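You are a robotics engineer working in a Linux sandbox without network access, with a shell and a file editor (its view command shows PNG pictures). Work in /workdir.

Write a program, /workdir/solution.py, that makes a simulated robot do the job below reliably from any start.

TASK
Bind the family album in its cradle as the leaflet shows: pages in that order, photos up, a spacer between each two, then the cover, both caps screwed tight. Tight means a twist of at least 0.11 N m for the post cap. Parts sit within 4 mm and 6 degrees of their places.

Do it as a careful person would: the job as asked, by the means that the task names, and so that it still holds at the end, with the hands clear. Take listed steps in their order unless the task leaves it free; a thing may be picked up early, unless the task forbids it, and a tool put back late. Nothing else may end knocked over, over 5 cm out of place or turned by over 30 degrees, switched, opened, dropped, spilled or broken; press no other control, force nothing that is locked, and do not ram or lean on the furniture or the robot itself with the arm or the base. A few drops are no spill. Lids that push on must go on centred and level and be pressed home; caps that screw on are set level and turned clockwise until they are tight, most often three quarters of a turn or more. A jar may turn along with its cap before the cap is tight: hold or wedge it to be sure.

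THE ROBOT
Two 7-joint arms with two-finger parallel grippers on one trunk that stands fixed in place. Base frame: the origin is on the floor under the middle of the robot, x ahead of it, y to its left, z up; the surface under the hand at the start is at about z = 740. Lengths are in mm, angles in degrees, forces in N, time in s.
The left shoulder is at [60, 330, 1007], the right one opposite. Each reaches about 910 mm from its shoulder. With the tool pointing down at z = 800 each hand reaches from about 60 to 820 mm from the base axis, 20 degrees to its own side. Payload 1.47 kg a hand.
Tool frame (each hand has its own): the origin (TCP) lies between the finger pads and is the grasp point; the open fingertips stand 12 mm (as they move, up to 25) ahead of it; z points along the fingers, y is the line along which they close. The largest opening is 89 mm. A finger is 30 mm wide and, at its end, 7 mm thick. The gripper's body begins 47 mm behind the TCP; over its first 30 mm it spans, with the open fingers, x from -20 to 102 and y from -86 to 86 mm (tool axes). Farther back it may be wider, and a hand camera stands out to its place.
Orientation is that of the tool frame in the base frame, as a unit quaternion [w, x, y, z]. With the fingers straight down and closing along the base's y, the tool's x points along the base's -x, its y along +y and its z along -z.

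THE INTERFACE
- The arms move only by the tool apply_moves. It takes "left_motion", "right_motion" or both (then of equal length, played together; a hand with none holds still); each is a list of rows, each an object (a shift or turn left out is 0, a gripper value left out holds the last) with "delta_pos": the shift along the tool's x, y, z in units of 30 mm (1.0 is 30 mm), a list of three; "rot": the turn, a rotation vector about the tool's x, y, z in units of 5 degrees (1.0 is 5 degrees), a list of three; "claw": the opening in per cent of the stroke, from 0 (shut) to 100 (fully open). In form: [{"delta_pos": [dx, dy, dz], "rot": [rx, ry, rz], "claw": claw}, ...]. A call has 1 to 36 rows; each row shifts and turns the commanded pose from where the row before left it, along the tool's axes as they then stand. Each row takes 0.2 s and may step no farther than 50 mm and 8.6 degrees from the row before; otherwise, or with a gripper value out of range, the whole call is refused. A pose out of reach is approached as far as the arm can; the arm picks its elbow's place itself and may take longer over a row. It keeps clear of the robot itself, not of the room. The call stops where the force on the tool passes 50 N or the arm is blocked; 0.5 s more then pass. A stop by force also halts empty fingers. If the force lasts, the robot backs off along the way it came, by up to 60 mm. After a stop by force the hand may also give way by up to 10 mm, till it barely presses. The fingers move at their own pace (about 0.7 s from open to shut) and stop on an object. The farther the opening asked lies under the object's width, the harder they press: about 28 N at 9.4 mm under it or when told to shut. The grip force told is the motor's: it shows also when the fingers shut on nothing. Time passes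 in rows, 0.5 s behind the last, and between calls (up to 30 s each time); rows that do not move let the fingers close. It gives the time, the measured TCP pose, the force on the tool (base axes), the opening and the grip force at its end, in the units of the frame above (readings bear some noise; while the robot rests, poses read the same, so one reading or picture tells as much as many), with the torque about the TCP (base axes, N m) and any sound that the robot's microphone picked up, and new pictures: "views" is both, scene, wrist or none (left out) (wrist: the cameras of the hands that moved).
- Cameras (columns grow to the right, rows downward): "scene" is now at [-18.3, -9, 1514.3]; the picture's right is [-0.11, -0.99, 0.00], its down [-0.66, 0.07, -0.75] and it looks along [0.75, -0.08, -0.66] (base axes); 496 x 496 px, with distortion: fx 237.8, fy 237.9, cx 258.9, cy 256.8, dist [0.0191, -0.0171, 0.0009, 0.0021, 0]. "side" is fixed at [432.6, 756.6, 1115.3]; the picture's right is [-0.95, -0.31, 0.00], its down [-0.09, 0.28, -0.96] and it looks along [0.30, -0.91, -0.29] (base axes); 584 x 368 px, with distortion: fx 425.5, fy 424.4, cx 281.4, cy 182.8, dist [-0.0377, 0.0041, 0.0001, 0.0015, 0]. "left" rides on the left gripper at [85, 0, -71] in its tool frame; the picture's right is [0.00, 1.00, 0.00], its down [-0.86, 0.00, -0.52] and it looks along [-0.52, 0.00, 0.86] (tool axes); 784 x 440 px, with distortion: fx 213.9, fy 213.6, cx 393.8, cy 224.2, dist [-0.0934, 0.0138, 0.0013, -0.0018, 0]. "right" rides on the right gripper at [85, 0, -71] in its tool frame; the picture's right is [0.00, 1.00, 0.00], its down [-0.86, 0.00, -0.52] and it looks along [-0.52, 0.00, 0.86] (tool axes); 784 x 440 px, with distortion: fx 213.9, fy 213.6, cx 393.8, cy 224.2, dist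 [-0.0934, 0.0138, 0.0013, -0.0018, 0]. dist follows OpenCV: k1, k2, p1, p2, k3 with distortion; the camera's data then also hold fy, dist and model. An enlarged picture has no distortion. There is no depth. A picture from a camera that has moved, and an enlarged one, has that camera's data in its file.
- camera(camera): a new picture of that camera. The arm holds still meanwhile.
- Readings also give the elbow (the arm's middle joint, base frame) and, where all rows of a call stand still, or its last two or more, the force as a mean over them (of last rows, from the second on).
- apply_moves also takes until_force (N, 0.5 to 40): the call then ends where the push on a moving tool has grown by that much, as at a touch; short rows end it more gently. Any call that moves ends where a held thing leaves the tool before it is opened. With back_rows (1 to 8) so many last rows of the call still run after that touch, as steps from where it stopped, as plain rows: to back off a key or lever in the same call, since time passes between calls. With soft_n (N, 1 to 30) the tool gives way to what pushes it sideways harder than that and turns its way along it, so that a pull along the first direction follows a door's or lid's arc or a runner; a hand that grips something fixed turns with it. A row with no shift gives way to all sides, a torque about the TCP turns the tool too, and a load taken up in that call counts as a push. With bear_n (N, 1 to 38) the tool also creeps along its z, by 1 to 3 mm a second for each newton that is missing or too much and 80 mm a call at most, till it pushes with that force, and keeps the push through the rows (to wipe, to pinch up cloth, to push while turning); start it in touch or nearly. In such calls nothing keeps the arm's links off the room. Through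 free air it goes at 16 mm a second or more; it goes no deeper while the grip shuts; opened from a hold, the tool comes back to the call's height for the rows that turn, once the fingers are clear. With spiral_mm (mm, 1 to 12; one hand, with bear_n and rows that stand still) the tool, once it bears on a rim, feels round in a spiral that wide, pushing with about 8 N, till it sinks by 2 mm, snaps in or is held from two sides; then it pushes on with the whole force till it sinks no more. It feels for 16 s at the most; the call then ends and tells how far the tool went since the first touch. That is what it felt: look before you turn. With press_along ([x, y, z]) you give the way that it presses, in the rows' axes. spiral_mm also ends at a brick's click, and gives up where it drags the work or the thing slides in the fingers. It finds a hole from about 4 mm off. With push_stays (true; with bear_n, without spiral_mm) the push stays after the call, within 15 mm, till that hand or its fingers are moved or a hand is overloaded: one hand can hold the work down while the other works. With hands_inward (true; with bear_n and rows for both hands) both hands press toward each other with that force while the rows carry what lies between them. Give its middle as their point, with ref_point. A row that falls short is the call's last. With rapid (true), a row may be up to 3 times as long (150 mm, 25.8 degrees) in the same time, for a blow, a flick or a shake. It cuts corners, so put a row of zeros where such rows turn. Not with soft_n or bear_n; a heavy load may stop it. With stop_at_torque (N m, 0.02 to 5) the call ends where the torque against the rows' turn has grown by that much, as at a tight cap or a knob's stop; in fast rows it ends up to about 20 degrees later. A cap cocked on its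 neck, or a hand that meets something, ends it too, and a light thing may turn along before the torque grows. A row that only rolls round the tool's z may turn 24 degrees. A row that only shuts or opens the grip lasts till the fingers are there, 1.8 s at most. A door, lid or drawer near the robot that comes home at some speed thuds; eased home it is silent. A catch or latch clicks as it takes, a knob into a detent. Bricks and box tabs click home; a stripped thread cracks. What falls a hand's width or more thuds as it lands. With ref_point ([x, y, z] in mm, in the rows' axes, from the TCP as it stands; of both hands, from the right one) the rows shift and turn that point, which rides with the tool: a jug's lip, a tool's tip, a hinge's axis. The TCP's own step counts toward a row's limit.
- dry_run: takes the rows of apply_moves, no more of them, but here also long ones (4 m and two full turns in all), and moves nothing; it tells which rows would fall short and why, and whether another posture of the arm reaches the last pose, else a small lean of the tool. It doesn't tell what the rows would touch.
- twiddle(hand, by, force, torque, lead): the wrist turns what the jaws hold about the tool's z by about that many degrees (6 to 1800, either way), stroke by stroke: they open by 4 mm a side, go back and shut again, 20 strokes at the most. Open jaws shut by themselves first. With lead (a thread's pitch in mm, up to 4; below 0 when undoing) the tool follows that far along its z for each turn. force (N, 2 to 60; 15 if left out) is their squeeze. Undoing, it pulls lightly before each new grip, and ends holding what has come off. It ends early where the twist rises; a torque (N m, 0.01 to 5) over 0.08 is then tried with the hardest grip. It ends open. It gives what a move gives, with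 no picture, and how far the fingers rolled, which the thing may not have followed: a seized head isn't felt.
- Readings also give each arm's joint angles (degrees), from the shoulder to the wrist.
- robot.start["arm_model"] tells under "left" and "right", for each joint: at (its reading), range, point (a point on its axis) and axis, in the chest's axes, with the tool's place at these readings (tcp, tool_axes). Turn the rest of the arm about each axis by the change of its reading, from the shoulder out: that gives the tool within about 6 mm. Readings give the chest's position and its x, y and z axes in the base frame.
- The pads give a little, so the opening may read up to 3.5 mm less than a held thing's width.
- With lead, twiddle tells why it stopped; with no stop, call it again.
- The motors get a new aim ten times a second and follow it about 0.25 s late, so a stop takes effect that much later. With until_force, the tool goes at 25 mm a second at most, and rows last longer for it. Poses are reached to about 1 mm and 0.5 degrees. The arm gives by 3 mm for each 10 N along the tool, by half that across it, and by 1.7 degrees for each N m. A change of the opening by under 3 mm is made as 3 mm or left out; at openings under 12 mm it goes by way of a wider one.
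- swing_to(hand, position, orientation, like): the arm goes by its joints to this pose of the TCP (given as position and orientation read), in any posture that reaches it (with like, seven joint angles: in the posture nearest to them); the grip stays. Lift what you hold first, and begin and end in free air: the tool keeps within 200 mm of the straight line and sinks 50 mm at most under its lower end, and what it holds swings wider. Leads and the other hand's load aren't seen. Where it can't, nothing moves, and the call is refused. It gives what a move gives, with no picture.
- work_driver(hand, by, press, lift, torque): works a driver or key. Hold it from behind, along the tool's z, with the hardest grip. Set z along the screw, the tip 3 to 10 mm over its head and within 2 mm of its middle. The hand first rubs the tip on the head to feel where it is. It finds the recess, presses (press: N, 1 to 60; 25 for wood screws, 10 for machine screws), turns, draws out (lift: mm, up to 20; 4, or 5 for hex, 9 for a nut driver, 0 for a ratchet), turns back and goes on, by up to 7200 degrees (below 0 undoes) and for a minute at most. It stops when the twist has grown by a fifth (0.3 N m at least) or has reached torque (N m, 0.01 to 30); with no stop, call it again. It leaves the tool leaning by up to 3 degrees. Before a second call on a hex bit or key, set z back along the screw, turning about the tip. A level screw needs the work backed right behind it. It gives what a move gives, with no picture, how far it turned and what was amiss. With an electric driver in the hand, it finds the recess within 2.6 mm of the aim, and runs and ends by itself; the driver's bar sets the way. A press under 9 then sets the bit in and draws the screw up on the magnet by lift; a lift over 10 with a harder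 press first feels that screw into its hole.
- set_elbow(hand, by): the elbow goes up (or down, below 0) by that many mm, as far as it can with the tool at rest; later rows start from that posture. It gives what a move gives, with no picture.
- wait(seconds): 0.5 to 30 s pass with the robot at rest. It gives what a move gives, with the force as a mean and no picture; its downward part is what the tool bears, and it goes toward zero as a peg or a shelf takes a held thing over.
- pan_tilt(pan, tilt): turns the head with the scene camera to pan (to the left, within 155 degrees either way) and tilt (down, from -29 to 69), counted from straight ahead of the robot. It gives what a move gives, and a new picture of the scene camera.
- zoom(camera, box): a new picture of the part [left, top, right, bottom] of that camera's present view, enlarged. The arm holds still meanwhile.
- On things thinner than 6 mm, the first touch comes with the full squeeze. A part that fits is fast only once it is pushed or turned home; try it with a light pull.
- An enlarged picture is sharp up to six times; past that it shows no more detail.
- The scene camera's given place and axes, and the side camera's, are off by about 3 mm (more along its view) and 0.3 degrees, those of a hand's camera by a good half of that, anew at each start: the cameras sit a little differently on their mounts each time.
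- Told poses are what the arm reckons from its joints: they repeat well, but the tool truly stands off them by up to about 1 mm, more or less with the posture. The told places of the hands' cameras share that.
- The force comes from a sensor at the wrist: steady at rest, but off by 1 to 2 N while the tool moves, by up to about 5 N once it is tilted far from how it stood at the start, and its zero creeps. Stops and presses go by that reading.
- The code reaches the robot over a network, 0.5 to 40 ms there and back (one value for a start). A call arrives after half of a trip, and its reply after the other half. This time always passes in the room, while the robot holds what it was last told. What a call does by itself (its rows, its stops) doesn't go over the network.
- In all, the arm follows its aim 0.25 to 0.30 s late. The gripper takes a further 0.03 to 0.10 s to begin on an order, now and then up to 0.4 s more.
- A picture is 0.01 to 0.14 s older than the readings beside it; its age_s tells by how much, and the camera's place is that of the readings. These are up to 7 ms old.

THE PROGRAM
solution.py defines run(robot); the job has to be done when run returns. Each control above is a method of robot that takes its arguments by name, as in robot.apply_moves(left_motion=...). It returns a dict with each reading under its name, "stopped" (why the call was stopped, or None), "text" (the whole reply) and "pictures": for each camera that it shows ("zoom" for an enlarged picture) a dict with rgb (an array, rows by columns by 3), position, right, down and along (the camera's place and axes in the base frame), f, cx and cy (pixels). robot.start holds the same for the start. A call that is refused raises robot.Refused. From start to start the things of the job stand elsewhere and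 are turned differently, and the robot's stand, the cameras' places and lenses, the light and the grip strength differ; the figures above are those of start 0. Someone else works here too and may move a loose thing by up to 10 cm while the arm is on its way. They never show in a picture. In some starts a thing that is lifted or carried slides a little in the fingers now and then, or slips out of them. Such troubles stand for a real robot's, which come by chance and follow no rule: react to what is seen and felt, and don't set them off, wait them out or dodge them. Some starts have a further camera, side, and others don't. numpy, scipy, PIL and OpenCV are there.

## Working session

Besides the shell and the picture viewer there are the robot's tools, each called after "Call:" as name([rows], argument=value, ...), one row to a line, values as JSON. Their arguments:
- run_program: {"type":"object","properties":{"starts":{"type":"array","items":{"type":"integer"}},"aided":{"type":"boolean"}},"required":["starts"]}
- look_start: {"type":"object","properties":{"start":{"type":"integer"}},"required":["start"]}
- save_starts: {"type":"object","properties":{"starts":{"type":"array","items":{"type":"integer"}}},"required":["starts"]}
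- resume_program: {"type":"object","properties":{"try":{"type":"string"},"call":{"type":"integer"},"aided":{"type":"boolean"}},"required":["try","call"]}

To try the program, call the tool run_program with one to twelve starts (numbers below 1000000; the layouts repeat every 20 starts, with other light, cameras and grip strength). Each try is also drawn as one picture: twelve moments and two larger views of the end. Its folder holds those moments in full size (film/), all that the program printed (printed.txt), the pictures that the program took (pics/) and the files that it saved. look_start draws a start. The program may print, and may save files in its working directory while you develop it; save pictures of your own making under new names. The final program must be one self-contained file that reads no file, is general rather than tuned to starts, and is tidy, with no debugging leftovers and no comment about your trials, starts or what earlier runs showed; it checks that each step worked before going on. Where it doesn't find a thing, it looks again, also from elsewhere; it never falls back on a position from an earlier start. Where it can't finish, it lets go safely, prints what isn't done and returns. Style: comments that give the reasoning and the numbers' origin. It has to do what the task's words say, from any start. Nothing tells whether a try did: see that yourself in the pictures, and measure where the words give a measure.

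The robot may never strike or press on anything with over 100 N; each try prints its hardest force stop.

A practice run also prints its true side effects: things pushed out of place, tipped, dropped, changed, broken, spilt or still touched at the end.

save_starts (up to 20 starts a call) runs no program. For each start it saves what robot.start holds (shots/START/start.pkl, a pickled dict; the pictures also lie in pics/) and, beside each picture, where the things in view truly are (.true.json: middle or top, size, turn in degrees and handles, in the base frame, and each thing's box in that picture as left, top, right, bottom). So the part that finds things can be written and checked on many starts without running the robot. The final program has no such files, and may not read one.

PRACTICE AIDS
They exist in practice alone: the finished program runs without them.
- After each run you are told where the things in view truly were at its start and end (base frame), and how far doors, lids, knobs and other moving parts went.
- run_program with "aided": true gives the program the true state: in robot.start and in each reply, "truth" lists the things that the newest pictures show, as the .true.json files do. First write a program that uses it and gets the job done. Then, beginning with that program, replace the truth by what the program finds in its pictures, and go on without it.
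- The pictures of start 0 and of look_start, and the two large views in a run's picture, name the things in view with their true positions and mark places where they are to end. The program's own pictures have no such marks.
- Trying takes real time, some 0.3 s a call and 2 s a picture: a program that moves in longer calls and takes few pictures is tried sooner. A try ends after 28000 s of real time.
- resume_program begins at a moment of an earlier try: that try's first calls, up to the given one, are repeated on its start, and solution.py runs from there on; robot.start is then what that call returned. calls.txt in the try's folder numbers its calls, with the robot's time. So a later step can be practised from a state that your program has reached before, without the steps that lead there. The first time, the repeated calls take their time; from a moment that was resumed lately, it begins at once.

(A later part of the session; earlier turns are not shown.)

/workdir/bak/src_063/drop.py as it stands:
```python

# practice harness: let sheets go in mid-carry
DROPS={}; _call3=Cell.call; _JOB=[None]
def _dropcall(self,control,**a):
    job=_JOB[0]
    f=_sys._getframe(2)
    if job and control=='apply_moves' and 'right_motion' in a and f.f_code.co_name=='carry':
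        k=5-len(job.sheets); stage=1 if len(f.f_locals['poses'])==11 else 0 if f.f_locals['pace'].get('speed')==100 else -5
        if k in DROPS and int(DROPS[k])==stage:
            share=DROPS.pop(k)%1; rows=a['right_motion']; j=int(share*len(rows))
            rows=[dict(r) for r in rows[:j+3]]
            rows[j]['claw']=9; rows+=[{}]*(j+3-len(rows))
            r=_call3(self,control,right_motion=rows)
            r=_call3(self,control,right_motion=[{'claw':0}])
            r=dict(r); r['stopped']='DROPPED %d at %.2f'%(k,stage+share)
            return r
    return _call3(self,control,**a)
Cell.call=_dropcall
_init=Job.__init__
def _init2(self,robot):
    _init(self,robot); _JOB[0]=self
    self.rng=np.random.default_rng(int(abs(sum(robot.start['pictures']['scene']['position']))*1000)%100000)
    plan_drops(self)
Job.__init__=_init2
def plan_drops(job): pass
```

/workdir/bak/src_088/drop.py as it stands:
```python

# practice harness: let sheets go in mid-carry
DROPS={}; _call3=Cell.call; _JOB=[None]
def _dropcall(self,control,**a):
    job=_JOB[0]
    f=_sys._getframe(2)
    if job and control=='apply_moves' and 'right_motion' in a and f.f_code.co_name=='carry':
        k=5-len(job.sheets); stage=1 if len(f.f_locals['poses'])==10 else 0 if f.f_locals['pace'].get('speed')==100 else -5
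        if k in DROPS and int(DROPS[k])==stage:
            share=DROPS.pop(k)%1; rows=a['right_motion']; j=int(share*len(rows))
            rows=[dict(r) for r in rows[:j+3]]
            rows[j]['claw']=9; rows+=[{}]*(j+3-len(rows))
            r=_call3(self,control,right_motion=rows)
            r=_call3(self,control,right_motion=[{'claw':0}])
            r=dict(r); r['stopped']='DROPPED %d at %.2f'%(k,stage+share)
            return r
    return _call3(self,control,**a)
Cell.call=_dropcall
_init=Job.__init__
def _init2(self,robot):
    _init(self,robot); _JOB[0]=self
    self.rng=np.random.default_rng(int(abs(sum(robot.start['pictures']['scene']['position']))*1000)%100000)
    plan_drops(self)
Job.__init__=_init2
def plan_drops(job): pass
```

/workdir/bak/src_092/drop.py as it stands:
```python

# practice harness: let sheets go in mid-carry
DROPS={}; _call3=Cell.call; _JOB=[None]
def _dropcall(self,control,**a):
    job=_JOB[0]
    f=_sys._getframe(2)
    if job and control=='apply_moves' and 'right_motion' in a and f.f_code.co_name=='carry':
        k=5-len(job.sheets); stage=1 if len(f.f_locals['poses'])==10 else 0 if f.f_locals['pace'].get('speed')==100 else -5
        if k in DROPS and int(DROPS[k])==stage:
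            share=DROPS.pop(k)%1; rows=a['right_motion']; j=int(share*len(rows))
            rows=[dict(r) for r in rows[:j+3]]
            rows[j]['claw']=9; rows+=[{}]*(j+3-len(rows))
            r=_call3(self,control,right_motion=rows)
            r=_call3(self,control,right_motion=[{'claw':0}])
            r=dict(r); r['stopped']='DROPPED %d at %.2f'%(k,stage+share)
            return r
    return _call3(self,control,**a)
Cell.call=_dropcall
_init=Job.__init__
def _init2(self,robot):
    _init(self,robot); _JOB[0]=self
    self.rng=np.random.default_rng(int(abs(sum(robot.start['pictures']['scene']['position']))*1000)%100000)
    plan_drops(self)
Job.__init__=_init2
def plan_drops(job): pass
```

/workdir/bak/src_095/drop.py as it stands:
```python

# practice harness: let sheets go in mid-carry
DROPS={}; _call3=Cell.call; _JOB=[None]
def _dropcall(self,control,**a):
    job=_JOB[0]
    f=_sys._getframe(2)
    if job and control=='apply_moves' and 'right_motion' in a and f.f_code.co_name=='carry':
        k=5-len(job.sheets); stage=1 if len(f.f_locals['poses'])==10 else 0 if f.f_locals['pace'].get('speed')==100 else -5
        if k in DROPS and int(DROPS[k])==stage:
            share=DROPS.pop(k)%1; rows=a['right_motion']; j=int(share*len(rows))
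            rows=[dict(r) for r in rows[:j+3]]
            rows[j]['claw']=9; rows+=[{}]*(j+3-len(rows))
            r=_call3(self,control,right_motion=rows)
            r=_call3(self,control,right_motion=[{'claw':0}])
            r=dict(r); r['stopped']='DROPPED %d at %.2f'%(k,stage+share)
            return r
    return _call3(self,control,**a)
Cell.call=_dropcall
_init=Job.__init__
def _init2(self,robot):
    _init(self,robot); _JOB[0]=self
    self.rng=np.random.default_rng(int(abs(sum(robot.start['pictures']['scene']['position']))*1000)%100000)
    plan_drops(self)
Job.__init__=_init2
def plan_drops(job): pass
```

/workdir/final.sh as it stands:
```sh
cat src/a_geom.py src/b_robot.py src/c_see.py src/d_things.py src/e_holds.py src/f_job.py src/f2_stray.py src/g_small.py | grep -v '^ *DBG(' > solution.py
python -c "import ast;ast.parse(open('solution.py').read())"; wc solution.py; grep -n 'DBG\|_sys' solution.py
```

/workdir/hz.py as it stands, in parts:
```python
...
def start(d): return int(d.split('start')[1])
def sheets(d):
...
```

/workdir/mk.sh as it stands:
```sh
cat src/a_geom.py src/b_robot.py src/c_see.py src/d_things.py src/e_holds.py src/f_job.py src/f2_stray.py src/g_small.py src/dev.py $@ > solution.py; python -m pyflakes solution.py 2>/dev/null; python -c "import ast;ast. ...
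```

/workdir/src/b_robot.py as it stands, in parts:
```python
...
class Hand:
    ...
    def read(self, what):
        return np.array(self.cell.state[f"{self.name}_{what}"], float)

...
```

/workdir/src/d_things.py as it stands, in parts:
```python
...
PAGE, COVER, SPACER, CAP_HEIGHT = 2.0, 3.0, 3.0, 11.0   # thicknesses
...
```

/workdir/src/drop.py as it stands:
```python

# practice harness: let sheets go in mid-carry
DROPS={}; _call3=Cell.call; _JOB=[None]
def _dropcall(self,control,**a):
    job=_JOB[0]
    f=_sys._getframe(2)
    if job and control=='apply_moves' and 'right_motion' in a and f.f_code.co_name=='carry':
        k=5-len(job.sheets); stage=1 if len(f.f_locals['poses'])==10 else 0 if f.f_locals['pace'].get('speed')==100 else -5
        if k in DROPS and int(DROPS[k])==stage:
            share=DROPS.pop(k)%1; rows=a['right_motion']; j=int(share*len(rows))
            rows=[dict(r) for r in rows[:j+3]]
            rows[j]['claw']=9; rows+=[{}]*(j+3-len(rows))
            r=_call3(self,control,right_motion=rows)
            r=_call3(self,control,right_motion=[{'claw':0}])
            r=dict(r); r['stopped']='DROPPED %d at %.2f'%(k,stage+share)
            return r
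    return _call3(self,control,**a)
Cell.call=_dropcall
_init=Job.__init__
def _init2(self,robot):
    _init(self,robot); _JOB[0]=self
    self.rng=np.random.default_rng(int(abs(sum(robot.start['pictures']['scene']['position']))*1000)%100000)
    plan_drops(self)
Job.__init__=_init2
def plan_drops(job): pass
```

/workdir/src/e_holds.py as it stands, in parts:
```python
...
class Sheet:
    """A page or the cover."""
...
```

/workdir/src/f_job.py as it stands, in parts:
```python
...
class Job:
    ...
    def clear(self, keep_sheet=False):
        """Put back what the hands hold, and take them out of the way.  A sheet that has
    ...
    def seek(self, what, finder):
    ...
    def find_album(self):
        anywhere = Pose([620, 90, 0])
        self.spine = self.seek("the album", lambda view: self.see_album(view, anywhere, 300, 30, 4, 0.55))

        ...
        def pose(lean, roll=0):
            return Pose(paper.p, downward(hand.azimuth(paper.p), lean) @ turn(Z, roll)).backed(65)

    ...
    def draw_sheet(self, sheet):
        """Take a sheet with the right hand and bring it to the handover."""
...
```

```bash
cd /workdir && ls runs/094_start472 | grep -v 'jpg\|pkl'; for d in runs/093_* runs/094_*; do echo "$d $(grep plan $d/printed.txt | cut -c1-16) $(grep -c . $d/printed.txt) $(grep 'LAID\|bound' $d/printed.txt) | $(grep -m1 'DROPPED' -A1 $d/log.txt | grep -o 'p\[[^]]*\]' | head -1) | $(grep -m1 'see_stray: [0-9]' $d/log.txt | cut -c1-90)"; done
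```

```text
calls.txt
film
film.png
log.txt
pics
printed.txt
solution.py
runs/093_start442 plan {3: 1.15545 4 The album is bound. | p[445.6, -211.9, 1146.8] |    #55 see_stray: 5 0.56 p[ 365.52 -203.28  775.44] r[-25.8   3.2 162. ] tilt 18.04
runs/093_start443 plan {3: 1.09202 10  | p[453.3, -211.1, 1146.7] |    #56 see_stray: 5 0.53 p[ 500.12 -387.08  739.98] r[-0.7 -0.5 69.5] tilt 0.79
runs/093_start444 plan {3: 1.48390 10  | p[522.5, -135.3, 1132.5] |    #54 see_stray: 5 0.10 p[646.08 284.1  765.24] r[-20.2   7.  166.8] tilt 14.51
runs/093_start445 plan {3: 1.18841 10  |  | 
runs/093_start446 plan {0: 1.58150 10  | p[517.0, -116.5, 1143.0] |    #18 see_stray: 5 0.11 p[718.71 -26.35 782.38] r[ 1.6  0.  90.1] tilt 1.44
runs/093_start447 plan {3: 1.53776 4 The album is bound. | p[518.8, -125.0, 1134.1] |    #55 see_stray: 5 0.27 p[635.14 -76.52 781.22] r[ -2.7   7.6 147.3] tilt 6.03
runs/093_start448 plan {1: 1.11509 4 The album is bound. | p[545.7, -220.9, 1167.4] |    #32 see_stray: 6 0.24 p[ 601.41 -376.51  829.06] r[144.5  40.5 -91.5] tilt 62.85
runs/093_start449 plan {1: 0.86582 4 The album is bound. | p[535.3, -285.5, 1147.7] |    #31 see_stray: 6 0.27 p[ 554.4  -298.95  840.27] r[-115.3    7.2  129.6] tilt 83.30
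runs/093_start450 plan {1: 1.11884 9 The album is bound. | p[451.2, -220.5, 1147.1] |    #30 see_stray: 5 0.27 p[ 451.29 -233.47  860.98] r[-9.6 70.3 14.3] tilt 70.69
runs/093_start451 plan {4: 0.76052 12  | p[601.4, -225.2, 1147.5] |    #64 see_stray: 6 0.38 p[ 671.38 -347.69  746.79] r[-128.1  125.3   -4.2] tilt 2.80
runs/094_start462 plan {1: 1.08287 10  | p[445.0, -210.6, 1147.0] |    #30 see_stray: 5 0.17 p[ 416.1  -229.24  834.27] r[  -8.4 -114.5   -7. ] tilt 65.35
runs/094_start463 plan {0: 1.13844 10  | p[459.0, -192.2, 1146.6] |    #18 see_stray: 5 0.68 p[ 369.38 -346.98  747.48] r[  -0.7    0.6 -103.9] tilt 0.82
runs/094_start464 plan {1: 1.05109 10  | p[550.1, -230.2, 1035.8] |    #35 see_stray: 6 0.07 p[ 446.68 -104.92  754.47] r[-4.7 -5.4 12.4] tilt 7.15
runs/094_start467 plan {1: 1.00570 4 LAID | p[585.6, -223.6, 1035.7] |    #31 see_stray: 5 0.62 p[542.42 -66.94 749.4 ] r[   1.1   -4.1 -171.6] tilt 2.85
runs/094_start469 plan {0: 1.20292 6 LAID | p[454.2, -182.7, 1145.8] |    #18 see_stray: 5 0.40 p[547.93 -91.86 782.9 ] r[-137.4  -91.2  -14.1] tilt 17.46
runs/094_start470 plan {1: 1.29783 4 LAID | p[460.2, -182.6, 1146.2] |    #31 see_stray: 5 0.55 p[452.04   7.17 770.18] r[103.1 122.5  30.2] tilt 27.27
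runs/094_start471 plan {0: 1.03244 10  | p[451.5, -221.0, 1146.8] |    #22 see_stray: 5 0.70 p[ 407.48 -369.6   747.61] r[-124.3  130.    -0.2] tilt 0.14
runs/094_start472 plan {0: 1.18651 10  | p[464.5, -172.8, 1145.5] |    #18 see_stray: 5 0.07 p[823.16 107.77 778.54] r[-10.   21.8 -77.9] tilt 22.17
runs/094_start474 plan {1: 1.18993 10  | p[498.4, -201.7, 1145.2] |    #31 see_stray: 6 0.08 p[ 575.14 -180.49  838.77] r[-83.1 -30.4 -11.1] tilt 88.32
runs/094_start478 plan {1: 1.00152 10  | p[486.8, -234.4, 1146.5] |    #31 see_stray: 6 0.09 p[ 568.55 -261.74  835.14] r[   7.1 -113.7   -5.9] tilt 66.21
```

```bash
cd /workdir && cat > src/x16.py <<'EOF'

def plan_drops(job):
    r=job.rng; order=r.permutation(5)
    for k in range(5): DROPS[k]=1+float((order[k]+r.uniform())/5*0.9)
def run(robot):
    job=Job(robot)
    colours = job.seek("the leaflet", job.see_leaflet)
    job.sheets = [Sheet(f"page {i + 1}", colour, PAGE) for i, colour in enumerate(colours[:4])]
    job.sheets.append(Sheet("the cover", colours[4], COVER))
    job.find_album(); job.seek('rack',job.see_rack); out=[]
    while job.sheets:
        try: job.draw_sheet(job.sheets[0])
        except Exception as e:
            out.append(('%s@%s'%(str(e)[-4:],job.right.pose.p[:2].round().astype(int).tolist())) if 'DROPPED' in str(e) else 'x')
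        job.bearer=None; job.right.load=None
        job.clear(); job.sheets.pop(0)
    print(*out)
EOF
sh mk.sh src/drop.py src/x16.py
```

```text
(no output)
```

Call:
run_program(starts=[500,501,502,503,504,505,507,508])

```text
start 500: the program ran to its end; ended at 144 s after 92 calls; force stops 0; side effects: album page pink on the floor; album cover on the floor; picture: runs/097_start500/film.png
truly, at the start (base frame, mm): album page middle [642.0, -302.0, 840.0], turned -7.0 degrees; spacer strip middle [722.0, 285.0, 756.0], turned -90.0 degrees; album page middle [725.0, -312.0, 840.0], turned -7.0 degrees; spacer strip middle [722.0, 230.0, 756.0], turned -90.0 degrees; album page middle [600.0, -298.0, 840.0], turned -7.0 degrees; spacer strip middle [722.0, 175.0, 756.0], turned -90.0 degrees; album page middle [685.0, -307.0, 840.0], turned -7.0 degrees; album cover middle [761.0, -316.0, 840.0], turned 173.0 degrees; post cap middle [621.0, 265.0, 750.0], turned 124.0 degrees; post cap middle [632.0, 195.0, 750.0], turned 90.0 degrees; page rack middle [678.0, -306.0, 758.0], turned -97.0 degrees; album back middle [710.0, -30.0, 800.0], turned -90.0 degrees; binding cradle middle [710.0, -30.0, 765.0], turned -90.0 degrees; binding tray middle [700.0, 230.0, 747.0], turned -90.0 degrees
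truly, at the end (base frame, mm): album page middle [-180.0, -239.0, 29.0], turned 11.0 degrees; spacer strip middle [722.0, 285.0, 756.0], turned -90.0 degrees; album page middle [554.0, -119.0, 742.0], turned 100.0 degrees; spacer strip middle [722.0, 230.0, 756.0], turned -90.0 degrees; album page middle [109.0, -205.0, 48.0], turned 27.0 degrees; spacer strip middle [722.0, 175.0, 756.0], turned -90.0 degrees; album page middle [567.0, -114.0, 768.0], turned -51.0 degrees; album cover middle [218.0, 122.0, 43.0], turned -43.0 degrees; post cap middle [621.0, 265.0, 750.0], turned 124.0 degrees; post cap middle [632.0, 195.0, 750.0], turned 90.0 degrees
1.26@[536, -182] 1.03@[635, -285] 1.65@[514, -106] 1.83@[503, -68] 1.53@[520, -144]

start 501: the program ran to its end; ended at 112 s after 79 calls; force stops 0; side effects: album page blue on the floor; picture: runs/097_start501/film.png
truly, at the start (base frame, mm): album page middle [492.0, -317.0, 840.0], turned -5.0 degrees; spacer strip middle [559.0, 284.0, 756.0], turned -94.0 degrees; album page middle [576.0, -324.0, 840.0], turned -5.0 degrees; spacer strip middle [555.0, 229.0, 756.0], turned -94.0 degrees; album page middle [451.0, -313.0, 840.0], turned -5.0 degrees; spacer strip middle [551.0, 174.0, 756.0], turned -94.0 degrees; album page middle [536.0, -321.0, 840.0], turned -5.0 degrees; album cover middle [612.0, -327.0, 840.0], turned 174.0 degrees; post cap middle [468.0, 271.0, 750.0], turned 86.0 degrees; post cap middle [463.0, 201.0, 750.0], turned 86.0 degrees; album back middle [560.0, -30.0, 800.0], turned -90.0 degrees; binding cradle middle [560.0, -30.0, 765.0], turned -90.0 degrees; binding tray middle [533.0, 231.0, 747.0], turned -94.0 degrees; album leaflet middle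 [857.0, 75.0, 873.0], turned -84.0 degrees
truly, at the end (base frame, mm): album page middle [456.0, -287.0, 837.0], turned 176.0 degrees; spacer strip middle [559.0, 284.0, 756.0], turned -94.0 degrees; album page middle [468.0, -219.0, 2.0], turned 160.0 degrees; spacer strip middle [555.0, 229.0, 756.0], turned -94.0 degrees; album page middle [436.0, -312.0, 840.0], turned 175.0 degrees; spacer strip middle [551.0, 174.0, 756.0], turned -94.0 degrees; album page middle [532.0, -323.0, 840.0], turned -5.0 degrees; album cover middle [626.0, -65.0, 791.0], turned 94.0 degrees; post cap middle [468.0, 271.0, 750.0], turned 86.0 degrees; post cap middle [463.0, 201.0, 750.0], turned 86.0 degrees; page rack middle [529.0, -320.0, 758.0], turned -95.0 degrees
1.06@[446, -230] 1.76@[482, -87] x x 1.40@[460, -173]

start 502: the program ran to its end; ended at 125 s after 92 calls; force stops 0; side effects: none; picture: runs/097_start502/film.png
truly, at the start (base frame, mm): album page middle [430.0, -271.0, 840.0], turned -9.0 degrees; spacer strip middle [522.0, 335.0, 756.0], turned -90.0 degrees; album page middle [513.0, -285.0, 840.0], turned -9.0 degrees; spacer strip middle [522.0, 280.0, 756.0], turned -90.0 degrees; album page middle [389.0, -264.0, 840.0], turned -9.0 degrees; spacer strip middle [522.0, 225.0, 756.0], turned -90.0 degrees; album page middle [473.0, -278.0, 840.0], turned -9.0 degrees; album cover middle [548.0, -291.0, 840.0], turned 170.0 degrees; post cap middle [432.0, 315.0, 750.0], turned 90.0 degrees; post cap middle [432.0, 245.0, 750.0], turned 90.0 degrees; album back middle [510.0, 20.0, 800.0], turned -90.0 degrees; page rack middle [466.0, -277.0, 758.0], turned -99.0 degrees; binding cradle middle [510.0, 20.0, 765.0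], turned -90.0 degrees; binding tray middle [500.0, 280.0, 747.0], turned -90.0 degrees
truly, at the end (base frame, mm): album page middle [317.0, -88.0, 742.0], turned -164.0 degrees; spacer strip middle [522.0, 335.0, 756.0], turned -90.0 degrees; album page middle [477.0, -59.0, 790.0], turned 86.0 degrees; spacer strip middle [522.0, 280.0, 756.0], turned -90.0 degrees; album page middle [525.0, -195.0, 767.0], turned 8.0 degrees; spacer strip middle [522.0, 225.0, 756.0], turned -90.0 degrees; album page middle [468.0, -50.0, 794.0], turned 103.0 degrees; album cover middle [524.0, -235.0, 787.0], turned -19.0 degrees; post cap middle [432.0, 315.0, 750.0], turned 90.0 degrees; post cap middle [432.0, 245.0, 750.0], turned 90.0 degrees; page rack middle [466.0, -277.0, 758.0], turned -99.0 degrees; binding tray middle [500.0, 280.0, 747.0], turned -90.0 degrees
1.73@[484, -78] 1.49@[468, -135] 1.15@[454, -183] 1.64@[484, -78] 1.34@[454, -182]

start 503: the program ran to its end; ended at 120 s after 83 calls; force stops 0; side effects: none; picture: runs/097_start503/film.png
truly, at the start (base frame, mm): album page middle [493.0, -163.0, 840.0], turned -10.0 degrees; spacer strip middle [572.0, 435.0, 756.0], turned -90.0 degrees; album page middle [576.0, -178.0, 840.0], turned -10.0 degrees; spacer strip middle [572.0, 380.0, 756.0], turned -90.0 degrees; album page middle [452.0, -156.0, 840.0], turned -10.0 degrees; spacer strip middle [572.0, 325.0, 756.0], turned -90.0 degrees; album page middle [536.0, -171.0, 840.0], turned -10.0 degrees; album cover middle [611.0, -184.0, 840.0], turned 169.0 degrees; post cap middle [482.0, 415.0, 750.0], turned 90.0 degrees; post cap middle [482.0, 345.0, 750.0], turned 90.0 degrees; page rack middle [529.0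, -170.0, 758.0], turned -100.0 degrees; album back middle [560.0, 120.0, 800.0], turned -90.0 degrees; binding cradle middle [560.0, 120.0, 765.0], turned -90.0 degrees
truly, at the end (base frame, mm): album page middle [574.0, -69.0, 765.0], turned 16.0 degrees; spacer strip middle [572.0, 435.0, 756.0], turned -90.0 degrees; album page middle [336.0, -343.0, 742.0], turned -123.0 degrees; spacer strip middle [572.0, 380.0, 756.0], turned -90.0 degrees; album page middle [444.0, -156.0, 840.0], turned 170.0 degrees; spacer strip middle [572.0, 325.0, 756.0], turned -90.0 degrees; album page middle [468.0, 18.0, 775.0], turned 111.0 degrees; album cover middle [582.0, -161.0, 781.0], turned 168.0 degrees; post cap middle [482.0, 415.0, 750.0], turned 90.0 degrees; post cap middle [482.0, 345.0, 750.0], turned 90.0 degrees; binding tray middle [550.0, 380.0, 747.0], turned -90.0 degrees
1.59@[484, -97] 1.29@[466, -192] x 1.75@[491, -59] 1.04@[524, -223]

start 504: the program ran to its end; ended at 138 s after 92 calls; force stops 0; side effects: album page pink on the floor; album page blue on the floor; picture: runs/097_start504/film.png
truly, at the start (base frame, mm): album page middle [603.0, -221.0, 840.0], turned 8.0 degrees; spacer strip middle [699.0, 377.0, 756.0], turned -99.0 degrees; album page middle [686.0, -210.0, 840.0], turned 8.0 degrees; spacer strip middle [691.0, 323.0, 756.0], turned -99.0 degrees; album page middle [562.0, -227.0, 840.0], turned 8.0 degrees; spacer strip middle [682.0, 269.0, 756.0], turned -99.0 degrees; album page middle [646.0, -216.0, 840.0], turned 8.0 degrees; album cover middle [722.0, -205.0, 840.0], turned -173.0 degrees; post cap middle [607.0, 372.0, 750.0], turned 81.0 degrees; post cap middle [581.0, 314.0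, 750.0], turned 28.0 degrees; page rack middle [639.0, -216.0, 758.0], turned -82.0 degrees
truly, at the end (base frame, mm): album page middle [293.0, -148.0, 7.0], turned 82.0 degrees; spacer strip middle [699.0, 377.0, 756.0], turned -99.0 degrees; album page middle [352.0, -114.0, 2.0], turned 152.0 degrees; spacer strip middle [691.0, 323.0, 756.0], turned -99.0 degrees; album page middle [439.0, -229.0, 743.0], turned 1.0 degrees; spacer strip middle [682.0, 269.0, 756.0], turned -99.0 degrees; album page middle [438.0, -67.0, 743.0], turned -107.0 degrees; album cover middle [469.0, -111.0, 749.0], turned 149.0 degrees; post cap middle [607.0, 372.0, 750.0], turned 81.0 degrees; post cap middle [581.0, 314.0, 750.0], turned 28.0 degrees
1.78@[506, -78] 1.47@[523, -145] 1.21@[531, -173] 1.12@[541, -211] 1.62@[516, -116]

start 505: the program ran to its end; ended at 120 s after 80 calls; force stops 0; side effects: none; picture: runs/097_start505/film.png
truly, at the start (base frame, mm): album page middle [546.0, -373.0, 840.0], turned 1.0 degrees; spacer strip middle [602.0, 232.0, 756.0], turned -93.0 degrees; album page middle [630.0, -371.0, 840.0], turned 1.0 degrees; spacer strip middle [599.0, 177.0, 756.0], turned -93.0 degrees; album page middle [504.0, -374.0, 840.0], turned 1.0 degrees; spacer strip middle [597.0, 123.0, 756.0], turned -93.0 degrees; album page middle [589.0, -372.0, 840.0], turned 1.0 degrees; album cover middle [665.0, -370.0, 840.0], turned -179.0 degrees; post cap middle [498.0, 205.0, 750.0], turned 91.0 degrees; post cap middle [505.0, 135.0, 750.0], turned -169.0 degrees; album back middle [610.0, -80.0, 800.0], turned -90.0 degrees; binding cradle middle [610.0, -80.0, 765.0], turned -90.0 degrees; binding tray middle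 [577.0, 178.0, 747.0], turned -93.0 degrees; page rack middle [582.0, -372.0, 758.0], turned -89.0 degrees
truly, at the end (base frame, mm): album page middle [529.0, -373.0, 840.0], turned -179.0 degrees; spacer strip middle [602.0, 232.0, 756.0], turned -93.0 degrees; album page middle [541.0, -355.0, 838.0], turned 180.0 degrees; spacer strip middle [599.0, 177.0, 756.0], turned -93.0 degrees; album page middle [501.0, -373.0, 840.0], turned 1.0 degrees; spacer strip middle [597.0, 123.0, 756.0], turned -93.0 degrees; album page middle [428.0, -275.0, 747.0], turned -127.0 degrees; album cover middle [437.0, -166.0, 747.0], turned 91.0 degrees; post cap middle [498.0, 205.0, 750.0], turned 91.0 degrees; post cap middle [505.0, 135.0, 750.0], turned -169.0 degrees; page rack middle [580.0, -372.0, 758.0], turned -89.0 degrees
the right hand did not get to [ 513. -126. 1204.]: 44 mm and 0 degrees short
x 1.13@[503, -230] x 1.58@[498, -126] 1.40@[500, -173]

start 507: the program ran to its end; ended at 138 s after 87 calls; force stops 0; side effects: album page pink on the floor; picture: runs/097_start507/film.png
truly, at the start (base frame, mm): album page middle [605.0, -192.0, 840.0], turned 7.0 degrees; spacer strip middle [678.0, 436.0, 756.0], turned -101.0 degrees; album page middle [689.0, -183.0, 840.0], turned 7.0 degrees; spacer strip middle [668.0, 382.0, 756.0], turned -101.0 degrees; album page middle [563.0, -197.0, 840.0], turned 7.0 degrees; spacer strip middle [658.0, 328.0, 756.0], turned -101.0 degrees; album page middle [648.0, -187.0, 840.0], turned 7.0 degrees; album cover middle [724.0, -178.0, 840.0], turned -174.0 degrees; post cap middle [587.0, 441.0, 750.0], turned 64.0 degrees; post cap middle [564.0, 379.0, 750.0], turned -120.0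 degrees; page rack middle [641.0, -188.0, 758.0], turned -83.0 degrees; album back middle [660.0, 120.0, 800.0], turned -90.0 degrees; binding cradle middle [660.0, 120.0, 765.0], turned -90.0 degrees
truly, at the end (base frame, mm): album page middle [351.0, -175.0, 2.0], turned -145.0 degrees; spacer strip middle [678.0, 436.0, 756.0], turned -101.0 degrees; album page middle [640.0, -219.0, 839.0], turned 7.0 degrees; spacer strip middle [668.0, 382.0, 756.0], turned -101.0 degrees; album page middle [456.0, -49.0, 742.0], turned 136.0 degrees; spacer strip middle [658.0, 328.0, 756.0], turned -101.0 degrees; album page middle [645.0, -188.0, 840.0], turned 7.0 degrees; album cover middle [538.0, 29.0, 772.0], turned 87.0 degrees; post cap middle [587.0, 441.0, 750.0], turned 64.0 degrees; post cap middle [564.0, 379.0, 750.0], turned -120.0 degrees
1.38@[528, -154] 1.08@[550, -230] 1.55@[517, -116] x 1.82@[506, -78]

start 508: the program ran to its end; ended at 119 s after 82 calls; force stops 0; side effects: none; picture: runs/097_start508/film.png
truly, at the start (base frame, mm): album page middle [579.0, -292.0, 840.0], turned 25.0 degrees; spacer strip middle [710.0, 329.0, 756.0], turned -99.0 degrees; album page middle [656.0, -257.0, 840.0], turned 25.0 degrees; spacer strip middle [701.0, 275.0, 756.0], turned -99.0 degrees; album page middle [541.0, -310.0, 840.0], turned 25.0 degrees; spacer strip middle [692.0, 220.0, 756.0], turned -99.0 degrees; album page middle [619.0, -274.0, 840.0], turned 25.0 degrees; album cover middle [688.0, -242.0, 840.0], turned -156.0 degrees; post cap middle [618.0, 323.0, 750.0], turned 81.0 degrees; post cap middle [607.0, 254.0, 750.0], turned 81.0 degrees; album back middle [660.0, 20.0, 800.0], turned -90.0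 degrees; binding cradle middle [660.0, 20.0, 765.0], turned -90.0 degrees; binding tray middle [679.0, 278.0, 747.0], turned -99.0 degrees; page rack middle [612.0, -277.0, 758.0], turned -65.0 degrees
truly, at the end (base frame, mm): album page middle [539.0, -235.0, 840.0], turned -157.0 degrees; spacer strip middle [710.0, 329.0, 756.0], turned -99.0 degrees; album page middle [657.0, -259.0, 840.0], turned 25.0 degrees; spacer strip middle [701.0, 275.0, 756.0], turned -99.0 degrees; album page middle [537.0, -311.0, 840.0], turned 24.0 degrees; spacer strip middle [692.0, 220.0, 756.0], turned -99.0 degrees; album page middle [534.0, -219.0, 853.0], turned 122.0 degrees; album cover middle [617.0, -215.0, 813.0], turned 113.0 degrees; post cap middle [618.0, 323.0, 750.0], turned 81.0 degrees; post cap middle [607.0, 254.0, 750.0], turned 81.0 degrees
the right hand did not get to [ 518. -101. 1213.]: 40 mm and 0 degrees short
1.12@[544, -211] x x 1.18@[541, -202] 1.52@[513, -139]
```

```bash
cd /workdir && sh final.sh; python -m pyflakes solution.py; awk 'length>105{print FILENAME": "FNR": "length}' src/[a-g]_*.py src/f2_stray.py | grep -v e_job; awk '{if(length>100)a++; if(length>110)b++} END{print a,b}' solution.py; python -m pycodestyle --max-line-length=110 solution.py 2>&1 | head -30
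```

```text
 1807 11194 89324 solution.py
src/d_things.py: 186: 113
src/d_things.py: 227: 119
src/d_things.py: 228: 116
src/d_things.py: 230: 111
src/e_holds.py: 50: 106
src/f_job.py: 146: 106
src/f_job.py: 150: 113
src/f_job.py: 177: 106
src/f_job.py: 278: 111
src/f_job.py: 289: 107
src/f_job.py: 324: 111
src/f_job.py: 448: 113
src/g_small.py: 77: 112
src/g_small.py: 95: 115
src/g_small.py: 118: 106
src/g_small.py: 153: 111
src/g_small.py: 175: 117
src/g_small.py: 219: 109
src/g_small.py: 271: 108
src/f2_stray.py: 82: 113
src/f2_stray.py: 134: 113
src/f2_stray.py: 157: 126
src/f2_stray.py: 167: 108
50 14
python3.13: No module named pycodestyle
python3.13: No module named pyflakes
```

```bash
cd /workdir && awk 'length>100{print FILENAME":"FNR": "$0}' src/a_geom.py src/b_robot.py src/c_see.py src/d_things.py src/e_holds.py src/f_job.py src/f2_stray.py src/g_small.py | grep -v 'DBG(' | sed 's/^src\///'; cat ed.py
cat > lint.py <<'EOF'
import ast,re,collections
src=open('solution.py').read(); t=ast.parse(src)
# names defined but never used
for fn in ast.walk(t):
    if isinstance(fn,ast.FunctionDef):
        st=collections.Counter(); ld=collections.Counter()
        for n in ast.walk(fn):
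            if isinstance(n,ast.Name): (st if isinstance(n.ctx,ast.Store) else ld)[n.id]+=1
        for a in fn.args.args: st[a.arg]+=1
        un=[k for k in st if not ld[k] and k not in('_','self')]
        if un: print('unused local',fn.name,un)
        if len(re.findall(r'\b'+fn.name+r'\b',src))<2 and not fn.name.startswith('__'): print('unused fn',fn.name)
for n in t.body:
    if isinstance(n,ast.Assign):
        for x in ast.walk(n.targets[0]):
            if isinstance(x,ast.Name) and len(re.findall(r'\b'+x.id+r'\b',src))<2: print('unused const',x.id)
    if isinstance(n,(ast.Import,ast.ImportFrom)):
        for a in n.names:
            nm=a.asname or a.name
            if len(re.findall(r'\b'+nm+r'\b',src))<2: print('unused import',nm)
at=set(re.findall(r'self\.(\w+)(?:,[^=\n]*)? = ',src))
for a in at:
    if len(re.findall(r'\.'+a+r'\b',src))<2: print('unused attr',a)
print('blank runs',[src[:m.start()].count('\n') for m in re.finditer(r'\n\n\n\n',src)])
EOF
python lint.py
```

```text
c_see.py:44: def scan(view, outline, pose, reach, step, turns=(0,), tint=None, plane=np.eye(3), count=1, apart=20):
c_see.py:107:         slope = np.linalg.norm((profile[:, 12:-8] - profile[:, 8:-12]) * [outline.shade, 1, 1], axis=2)
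d_things.py:48:                 edge((-74.4, 21.4), (-74.4, -100), 8))   # the cradle's, about the posts' right place
d_things.py:49: ENDPAPER = Outline(*box(60.5, 75.6, (8, 10)))   # on the album's back; its middle is 88.4 from the posts
d_things.py:101:     slices = [(0, 1.7), (0.9, 2.65)] + [(d, 2.65 if d < 7 else 3) for d in np.arange(2, lowest, 0.5)]
d_things.py:186:     inside = np.minimum(all_round(SHEET_CORNERS, -gap), all_round(SHEET_CORNERS - 7 * np.sign(SHEET_CORNERS), 0))
d_things.py:203:             fit += rim_fit(view, cv2.GaussianBlur(layer, (0, 0), gap / 2), places, R, gap) / len(views)
d_things.py:207:         change = chance.normal(size=(len(parents), 6)) * chance.uniform(0, 1.5 * blur, (len(parents), 1))
d_things.py:223:         return max([np.mean((tint(patch[:, 1:]) > 0.2) & (np.abs(np.diff(patch, axis=1)).max(2) < 0.08))
d_things.py:227:         ends = [(view, side @ SHEET_HOLES) for side in (pose, pose.turned(pose.R[:, 0], 180)) for view in facing(side)]
d_things.py:228:         return max([scan(view, HOLES, end, 5, 1, plane=end.R)[0][0] for view, end in ends] + [0]) + pose.R[2, 0] / 6
e_holds.py:45:             out = lifted(free.turned(normal, -swing).shifted(shift * across), grip, CARRY_HEIGHT, up)
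e_holds.py:50:             strain = max(hand.stretch(pose) for pose in path + [hold, HANDOVER @ grip]) - EASY_STRETCH + 8
f_job.py:127:         guess = Pose([900, 0, TABLE + 131], turn(Y, 30) @ axes(-Y, -X))   # it leans back by 30 degrees
f_job.py:146:         view = self.cell.look(view.camera, [first @ [90, 0, 0] + x * line[:, 0] for x in (-150, 150)], 90)
f_job.py:150:         gaps = colour_gaps([sheet.colour for sheet in self.sheets], [sheet_colour(view, pose) for pose in poses])
f_job.py:172:         found = locate(view, outline, guess, reach, turns, step, (5, 5, 0, 0, 0, 4), tint, least=least)
f_job.py:177:         self.spine = self.seek("the album", lambda view: self.see_album(view, anywhere, 300, 30, 4, 0.55))
f_job.py:185:             hand.move(overhead(hand, self.spine @ [0, -55, -7], 210 + 10 * self.again), width=STROKE)
f_job.py:278:         lookout = (sheet.pose @ grip).shifted(75 * Z + 35 * sheet.pose.R[:, 2]).turned(sheet.pose.R[:, 1], -15)
f_job.py:298:         tops = np.array([(pose.inverse() @ other.pose @ [90, 0, 0])[2] for other in self.sheets[1:]])
f_job.py:313:         grip, hold, free, out = self.reach_for_stray(sheet) if astray else self.reach_into_rack(sheet)
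f_job.py:324:         hand.carry(*[hand.within_reach(lifted(near.toward(offer, share), grip, CARRY_HEIGHT - 20 * share ** 2))
f_job.py:337:             pose = locate(view, SHEET, guess, 36, 20, 3, (5, 5, 1, 0, 0, 4), sheet.tint, guess.R, 0.27)
f_job.py:401:             hand.move(*[self.over_posts(sheet, POST_TIP + 25, aside) for aside in (0, -38)], speed=40)
f_job.py:440:             home = locate(view, FENCE, guess, (6, 22), 3, 2, (3, 3, 0, 0, 0, 3), pale_wood, least=0.35)
f_job.py:448:             self.nudge(self.right, *(home @ [[0, y - 168, -1] for y in (creep - 8, 1.5)]), heading(home.R[:, 1]))
f2_stray.py:82:         tipped = [pose.turned(pose.R[:, 1], -share * lean, pose @ [-90, 0, 0]) for share in np.linspace(0, 1, 5)]
f2_stray.py:134:         path = [start.turned(Z, share * turn_by, about).shifted(share * shift) for share in np.linspace(0, 1, 7)]
f2_stray.py:144:         others = [rod for other in self.sheets[1:] for rod in rods(other.pose, 60, (90, -65, 90, 65))]
f2_stray.py:145:         point = max(pose @ [[a, b, 0] for a in spread(72, 8) for b in spread(48, 8)], key=lambda point: (
f2_stray.py:155:         middle, by four fifths.  The corner must move onto the table, or the middle drifts off it."""
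f2_stray.py:157:         corners = [(way * heading(corner - pose.p), corner) for corner in pose @ (SHEET_CORNERS - 9 * np.sign(SHEET_CORNERS))]
f2_stray.py:167:         flat = Pose([*pose.p[:2], TABLE + 2], axes(level(heading(pose.R[:, 0])), np.sign(pose.R[2, 2]) * Z))
g_small.py:53:         return max(grasps, key=lambda grasp: min(room(grasp, width, held, obstacles), 3 + self.again))
g_small.py:77:         for score, pose in scan(view, STRIP, Pose(spot + SPACER * Z), 170, 2.5, spread(90, 2.5), GREY, count=6):
g_small.py:95:         lean = hand.least_lean(grasp, lambda lean: pinch(self.spine.p + 15 * Z, heading(self.spine.R[:, 0]), lean))
g_small.py:112:             raise Trouble("it is held by the very tips, and goes back on the rails for a deeper grip")
g_small.py:118:         found = locate(view, HOLED_STRIP, guess, (reach, 2), 0, 1, (3, 1, 3, 0, 4, 1), GREY, guess.R, 0.3)
g_small.py:153:         for score, pose in scan(view, CAP, Pose(spot).at_height(top), 170, 2.5, tint=BRASS, count=4, apart=17):
g_small.py:158:                          for point in [view.pose.p + ray * (z + CAP_HEIGHT - view.pose.p[2]) / ray[2]]
g_small.py:161:             bound = any(np.linalg.norm((self.spine @ PAIR[i] - point)[:2]) < 12 for i in self.capped)
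g_small.py:175:         return self.left.least_lean(*[lambda lean, way=way: pinch(post, facing + way, lean, 8) for way in (-45, 45)])
g_small.py:206:         ways = [way for way in np.add(ways, heading(cap.R[:, 0])) if level(way) @ level(facing) > -0.5]
g_small.py:219:         spot = max(spots, key=lambda spot: min([60] + [np.linalg.norm(spot[:2] - rod[0]) for rod in others]))
g_small.py:234:         along = hand.azimuth(cap.p) if self.support(cap.p) != TRAY_FLOOR else heading(self.tray.R[:, 0])
g_small.py:271:             hand.move(hand.aim.at_height(place(POST_TIP + 4, off).p[2]), place(POST_TIP + 3, off), speed=60)
g_small.py:286:         rings = [radius * level(way) for radius in (1.3, 2.4) for way in (180, 0, 120, 300, 60, 240)]
g_small.py:336:             before, stopped = stopped, hand.move(*stroke(half, -half)[1:], spin=43, stop_at_torque=0.125)
g_small.py:348:     steps = [("reading the leaflet and finding the album", job.get_ready), ("page 1", job.add_sheet)]
def edit(p,*pairs):
    p='/workdir/src/'+p; s=open(p).read()
    for a,b in pairs:
        assert s.count(a)==1,(s.count(a),a)
        s=s.replace(a,b)
    open(p,'w').write(s)
unused local scan ['score']
unused fn run
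unused local spin ['sheet']
blank runs [372]
```

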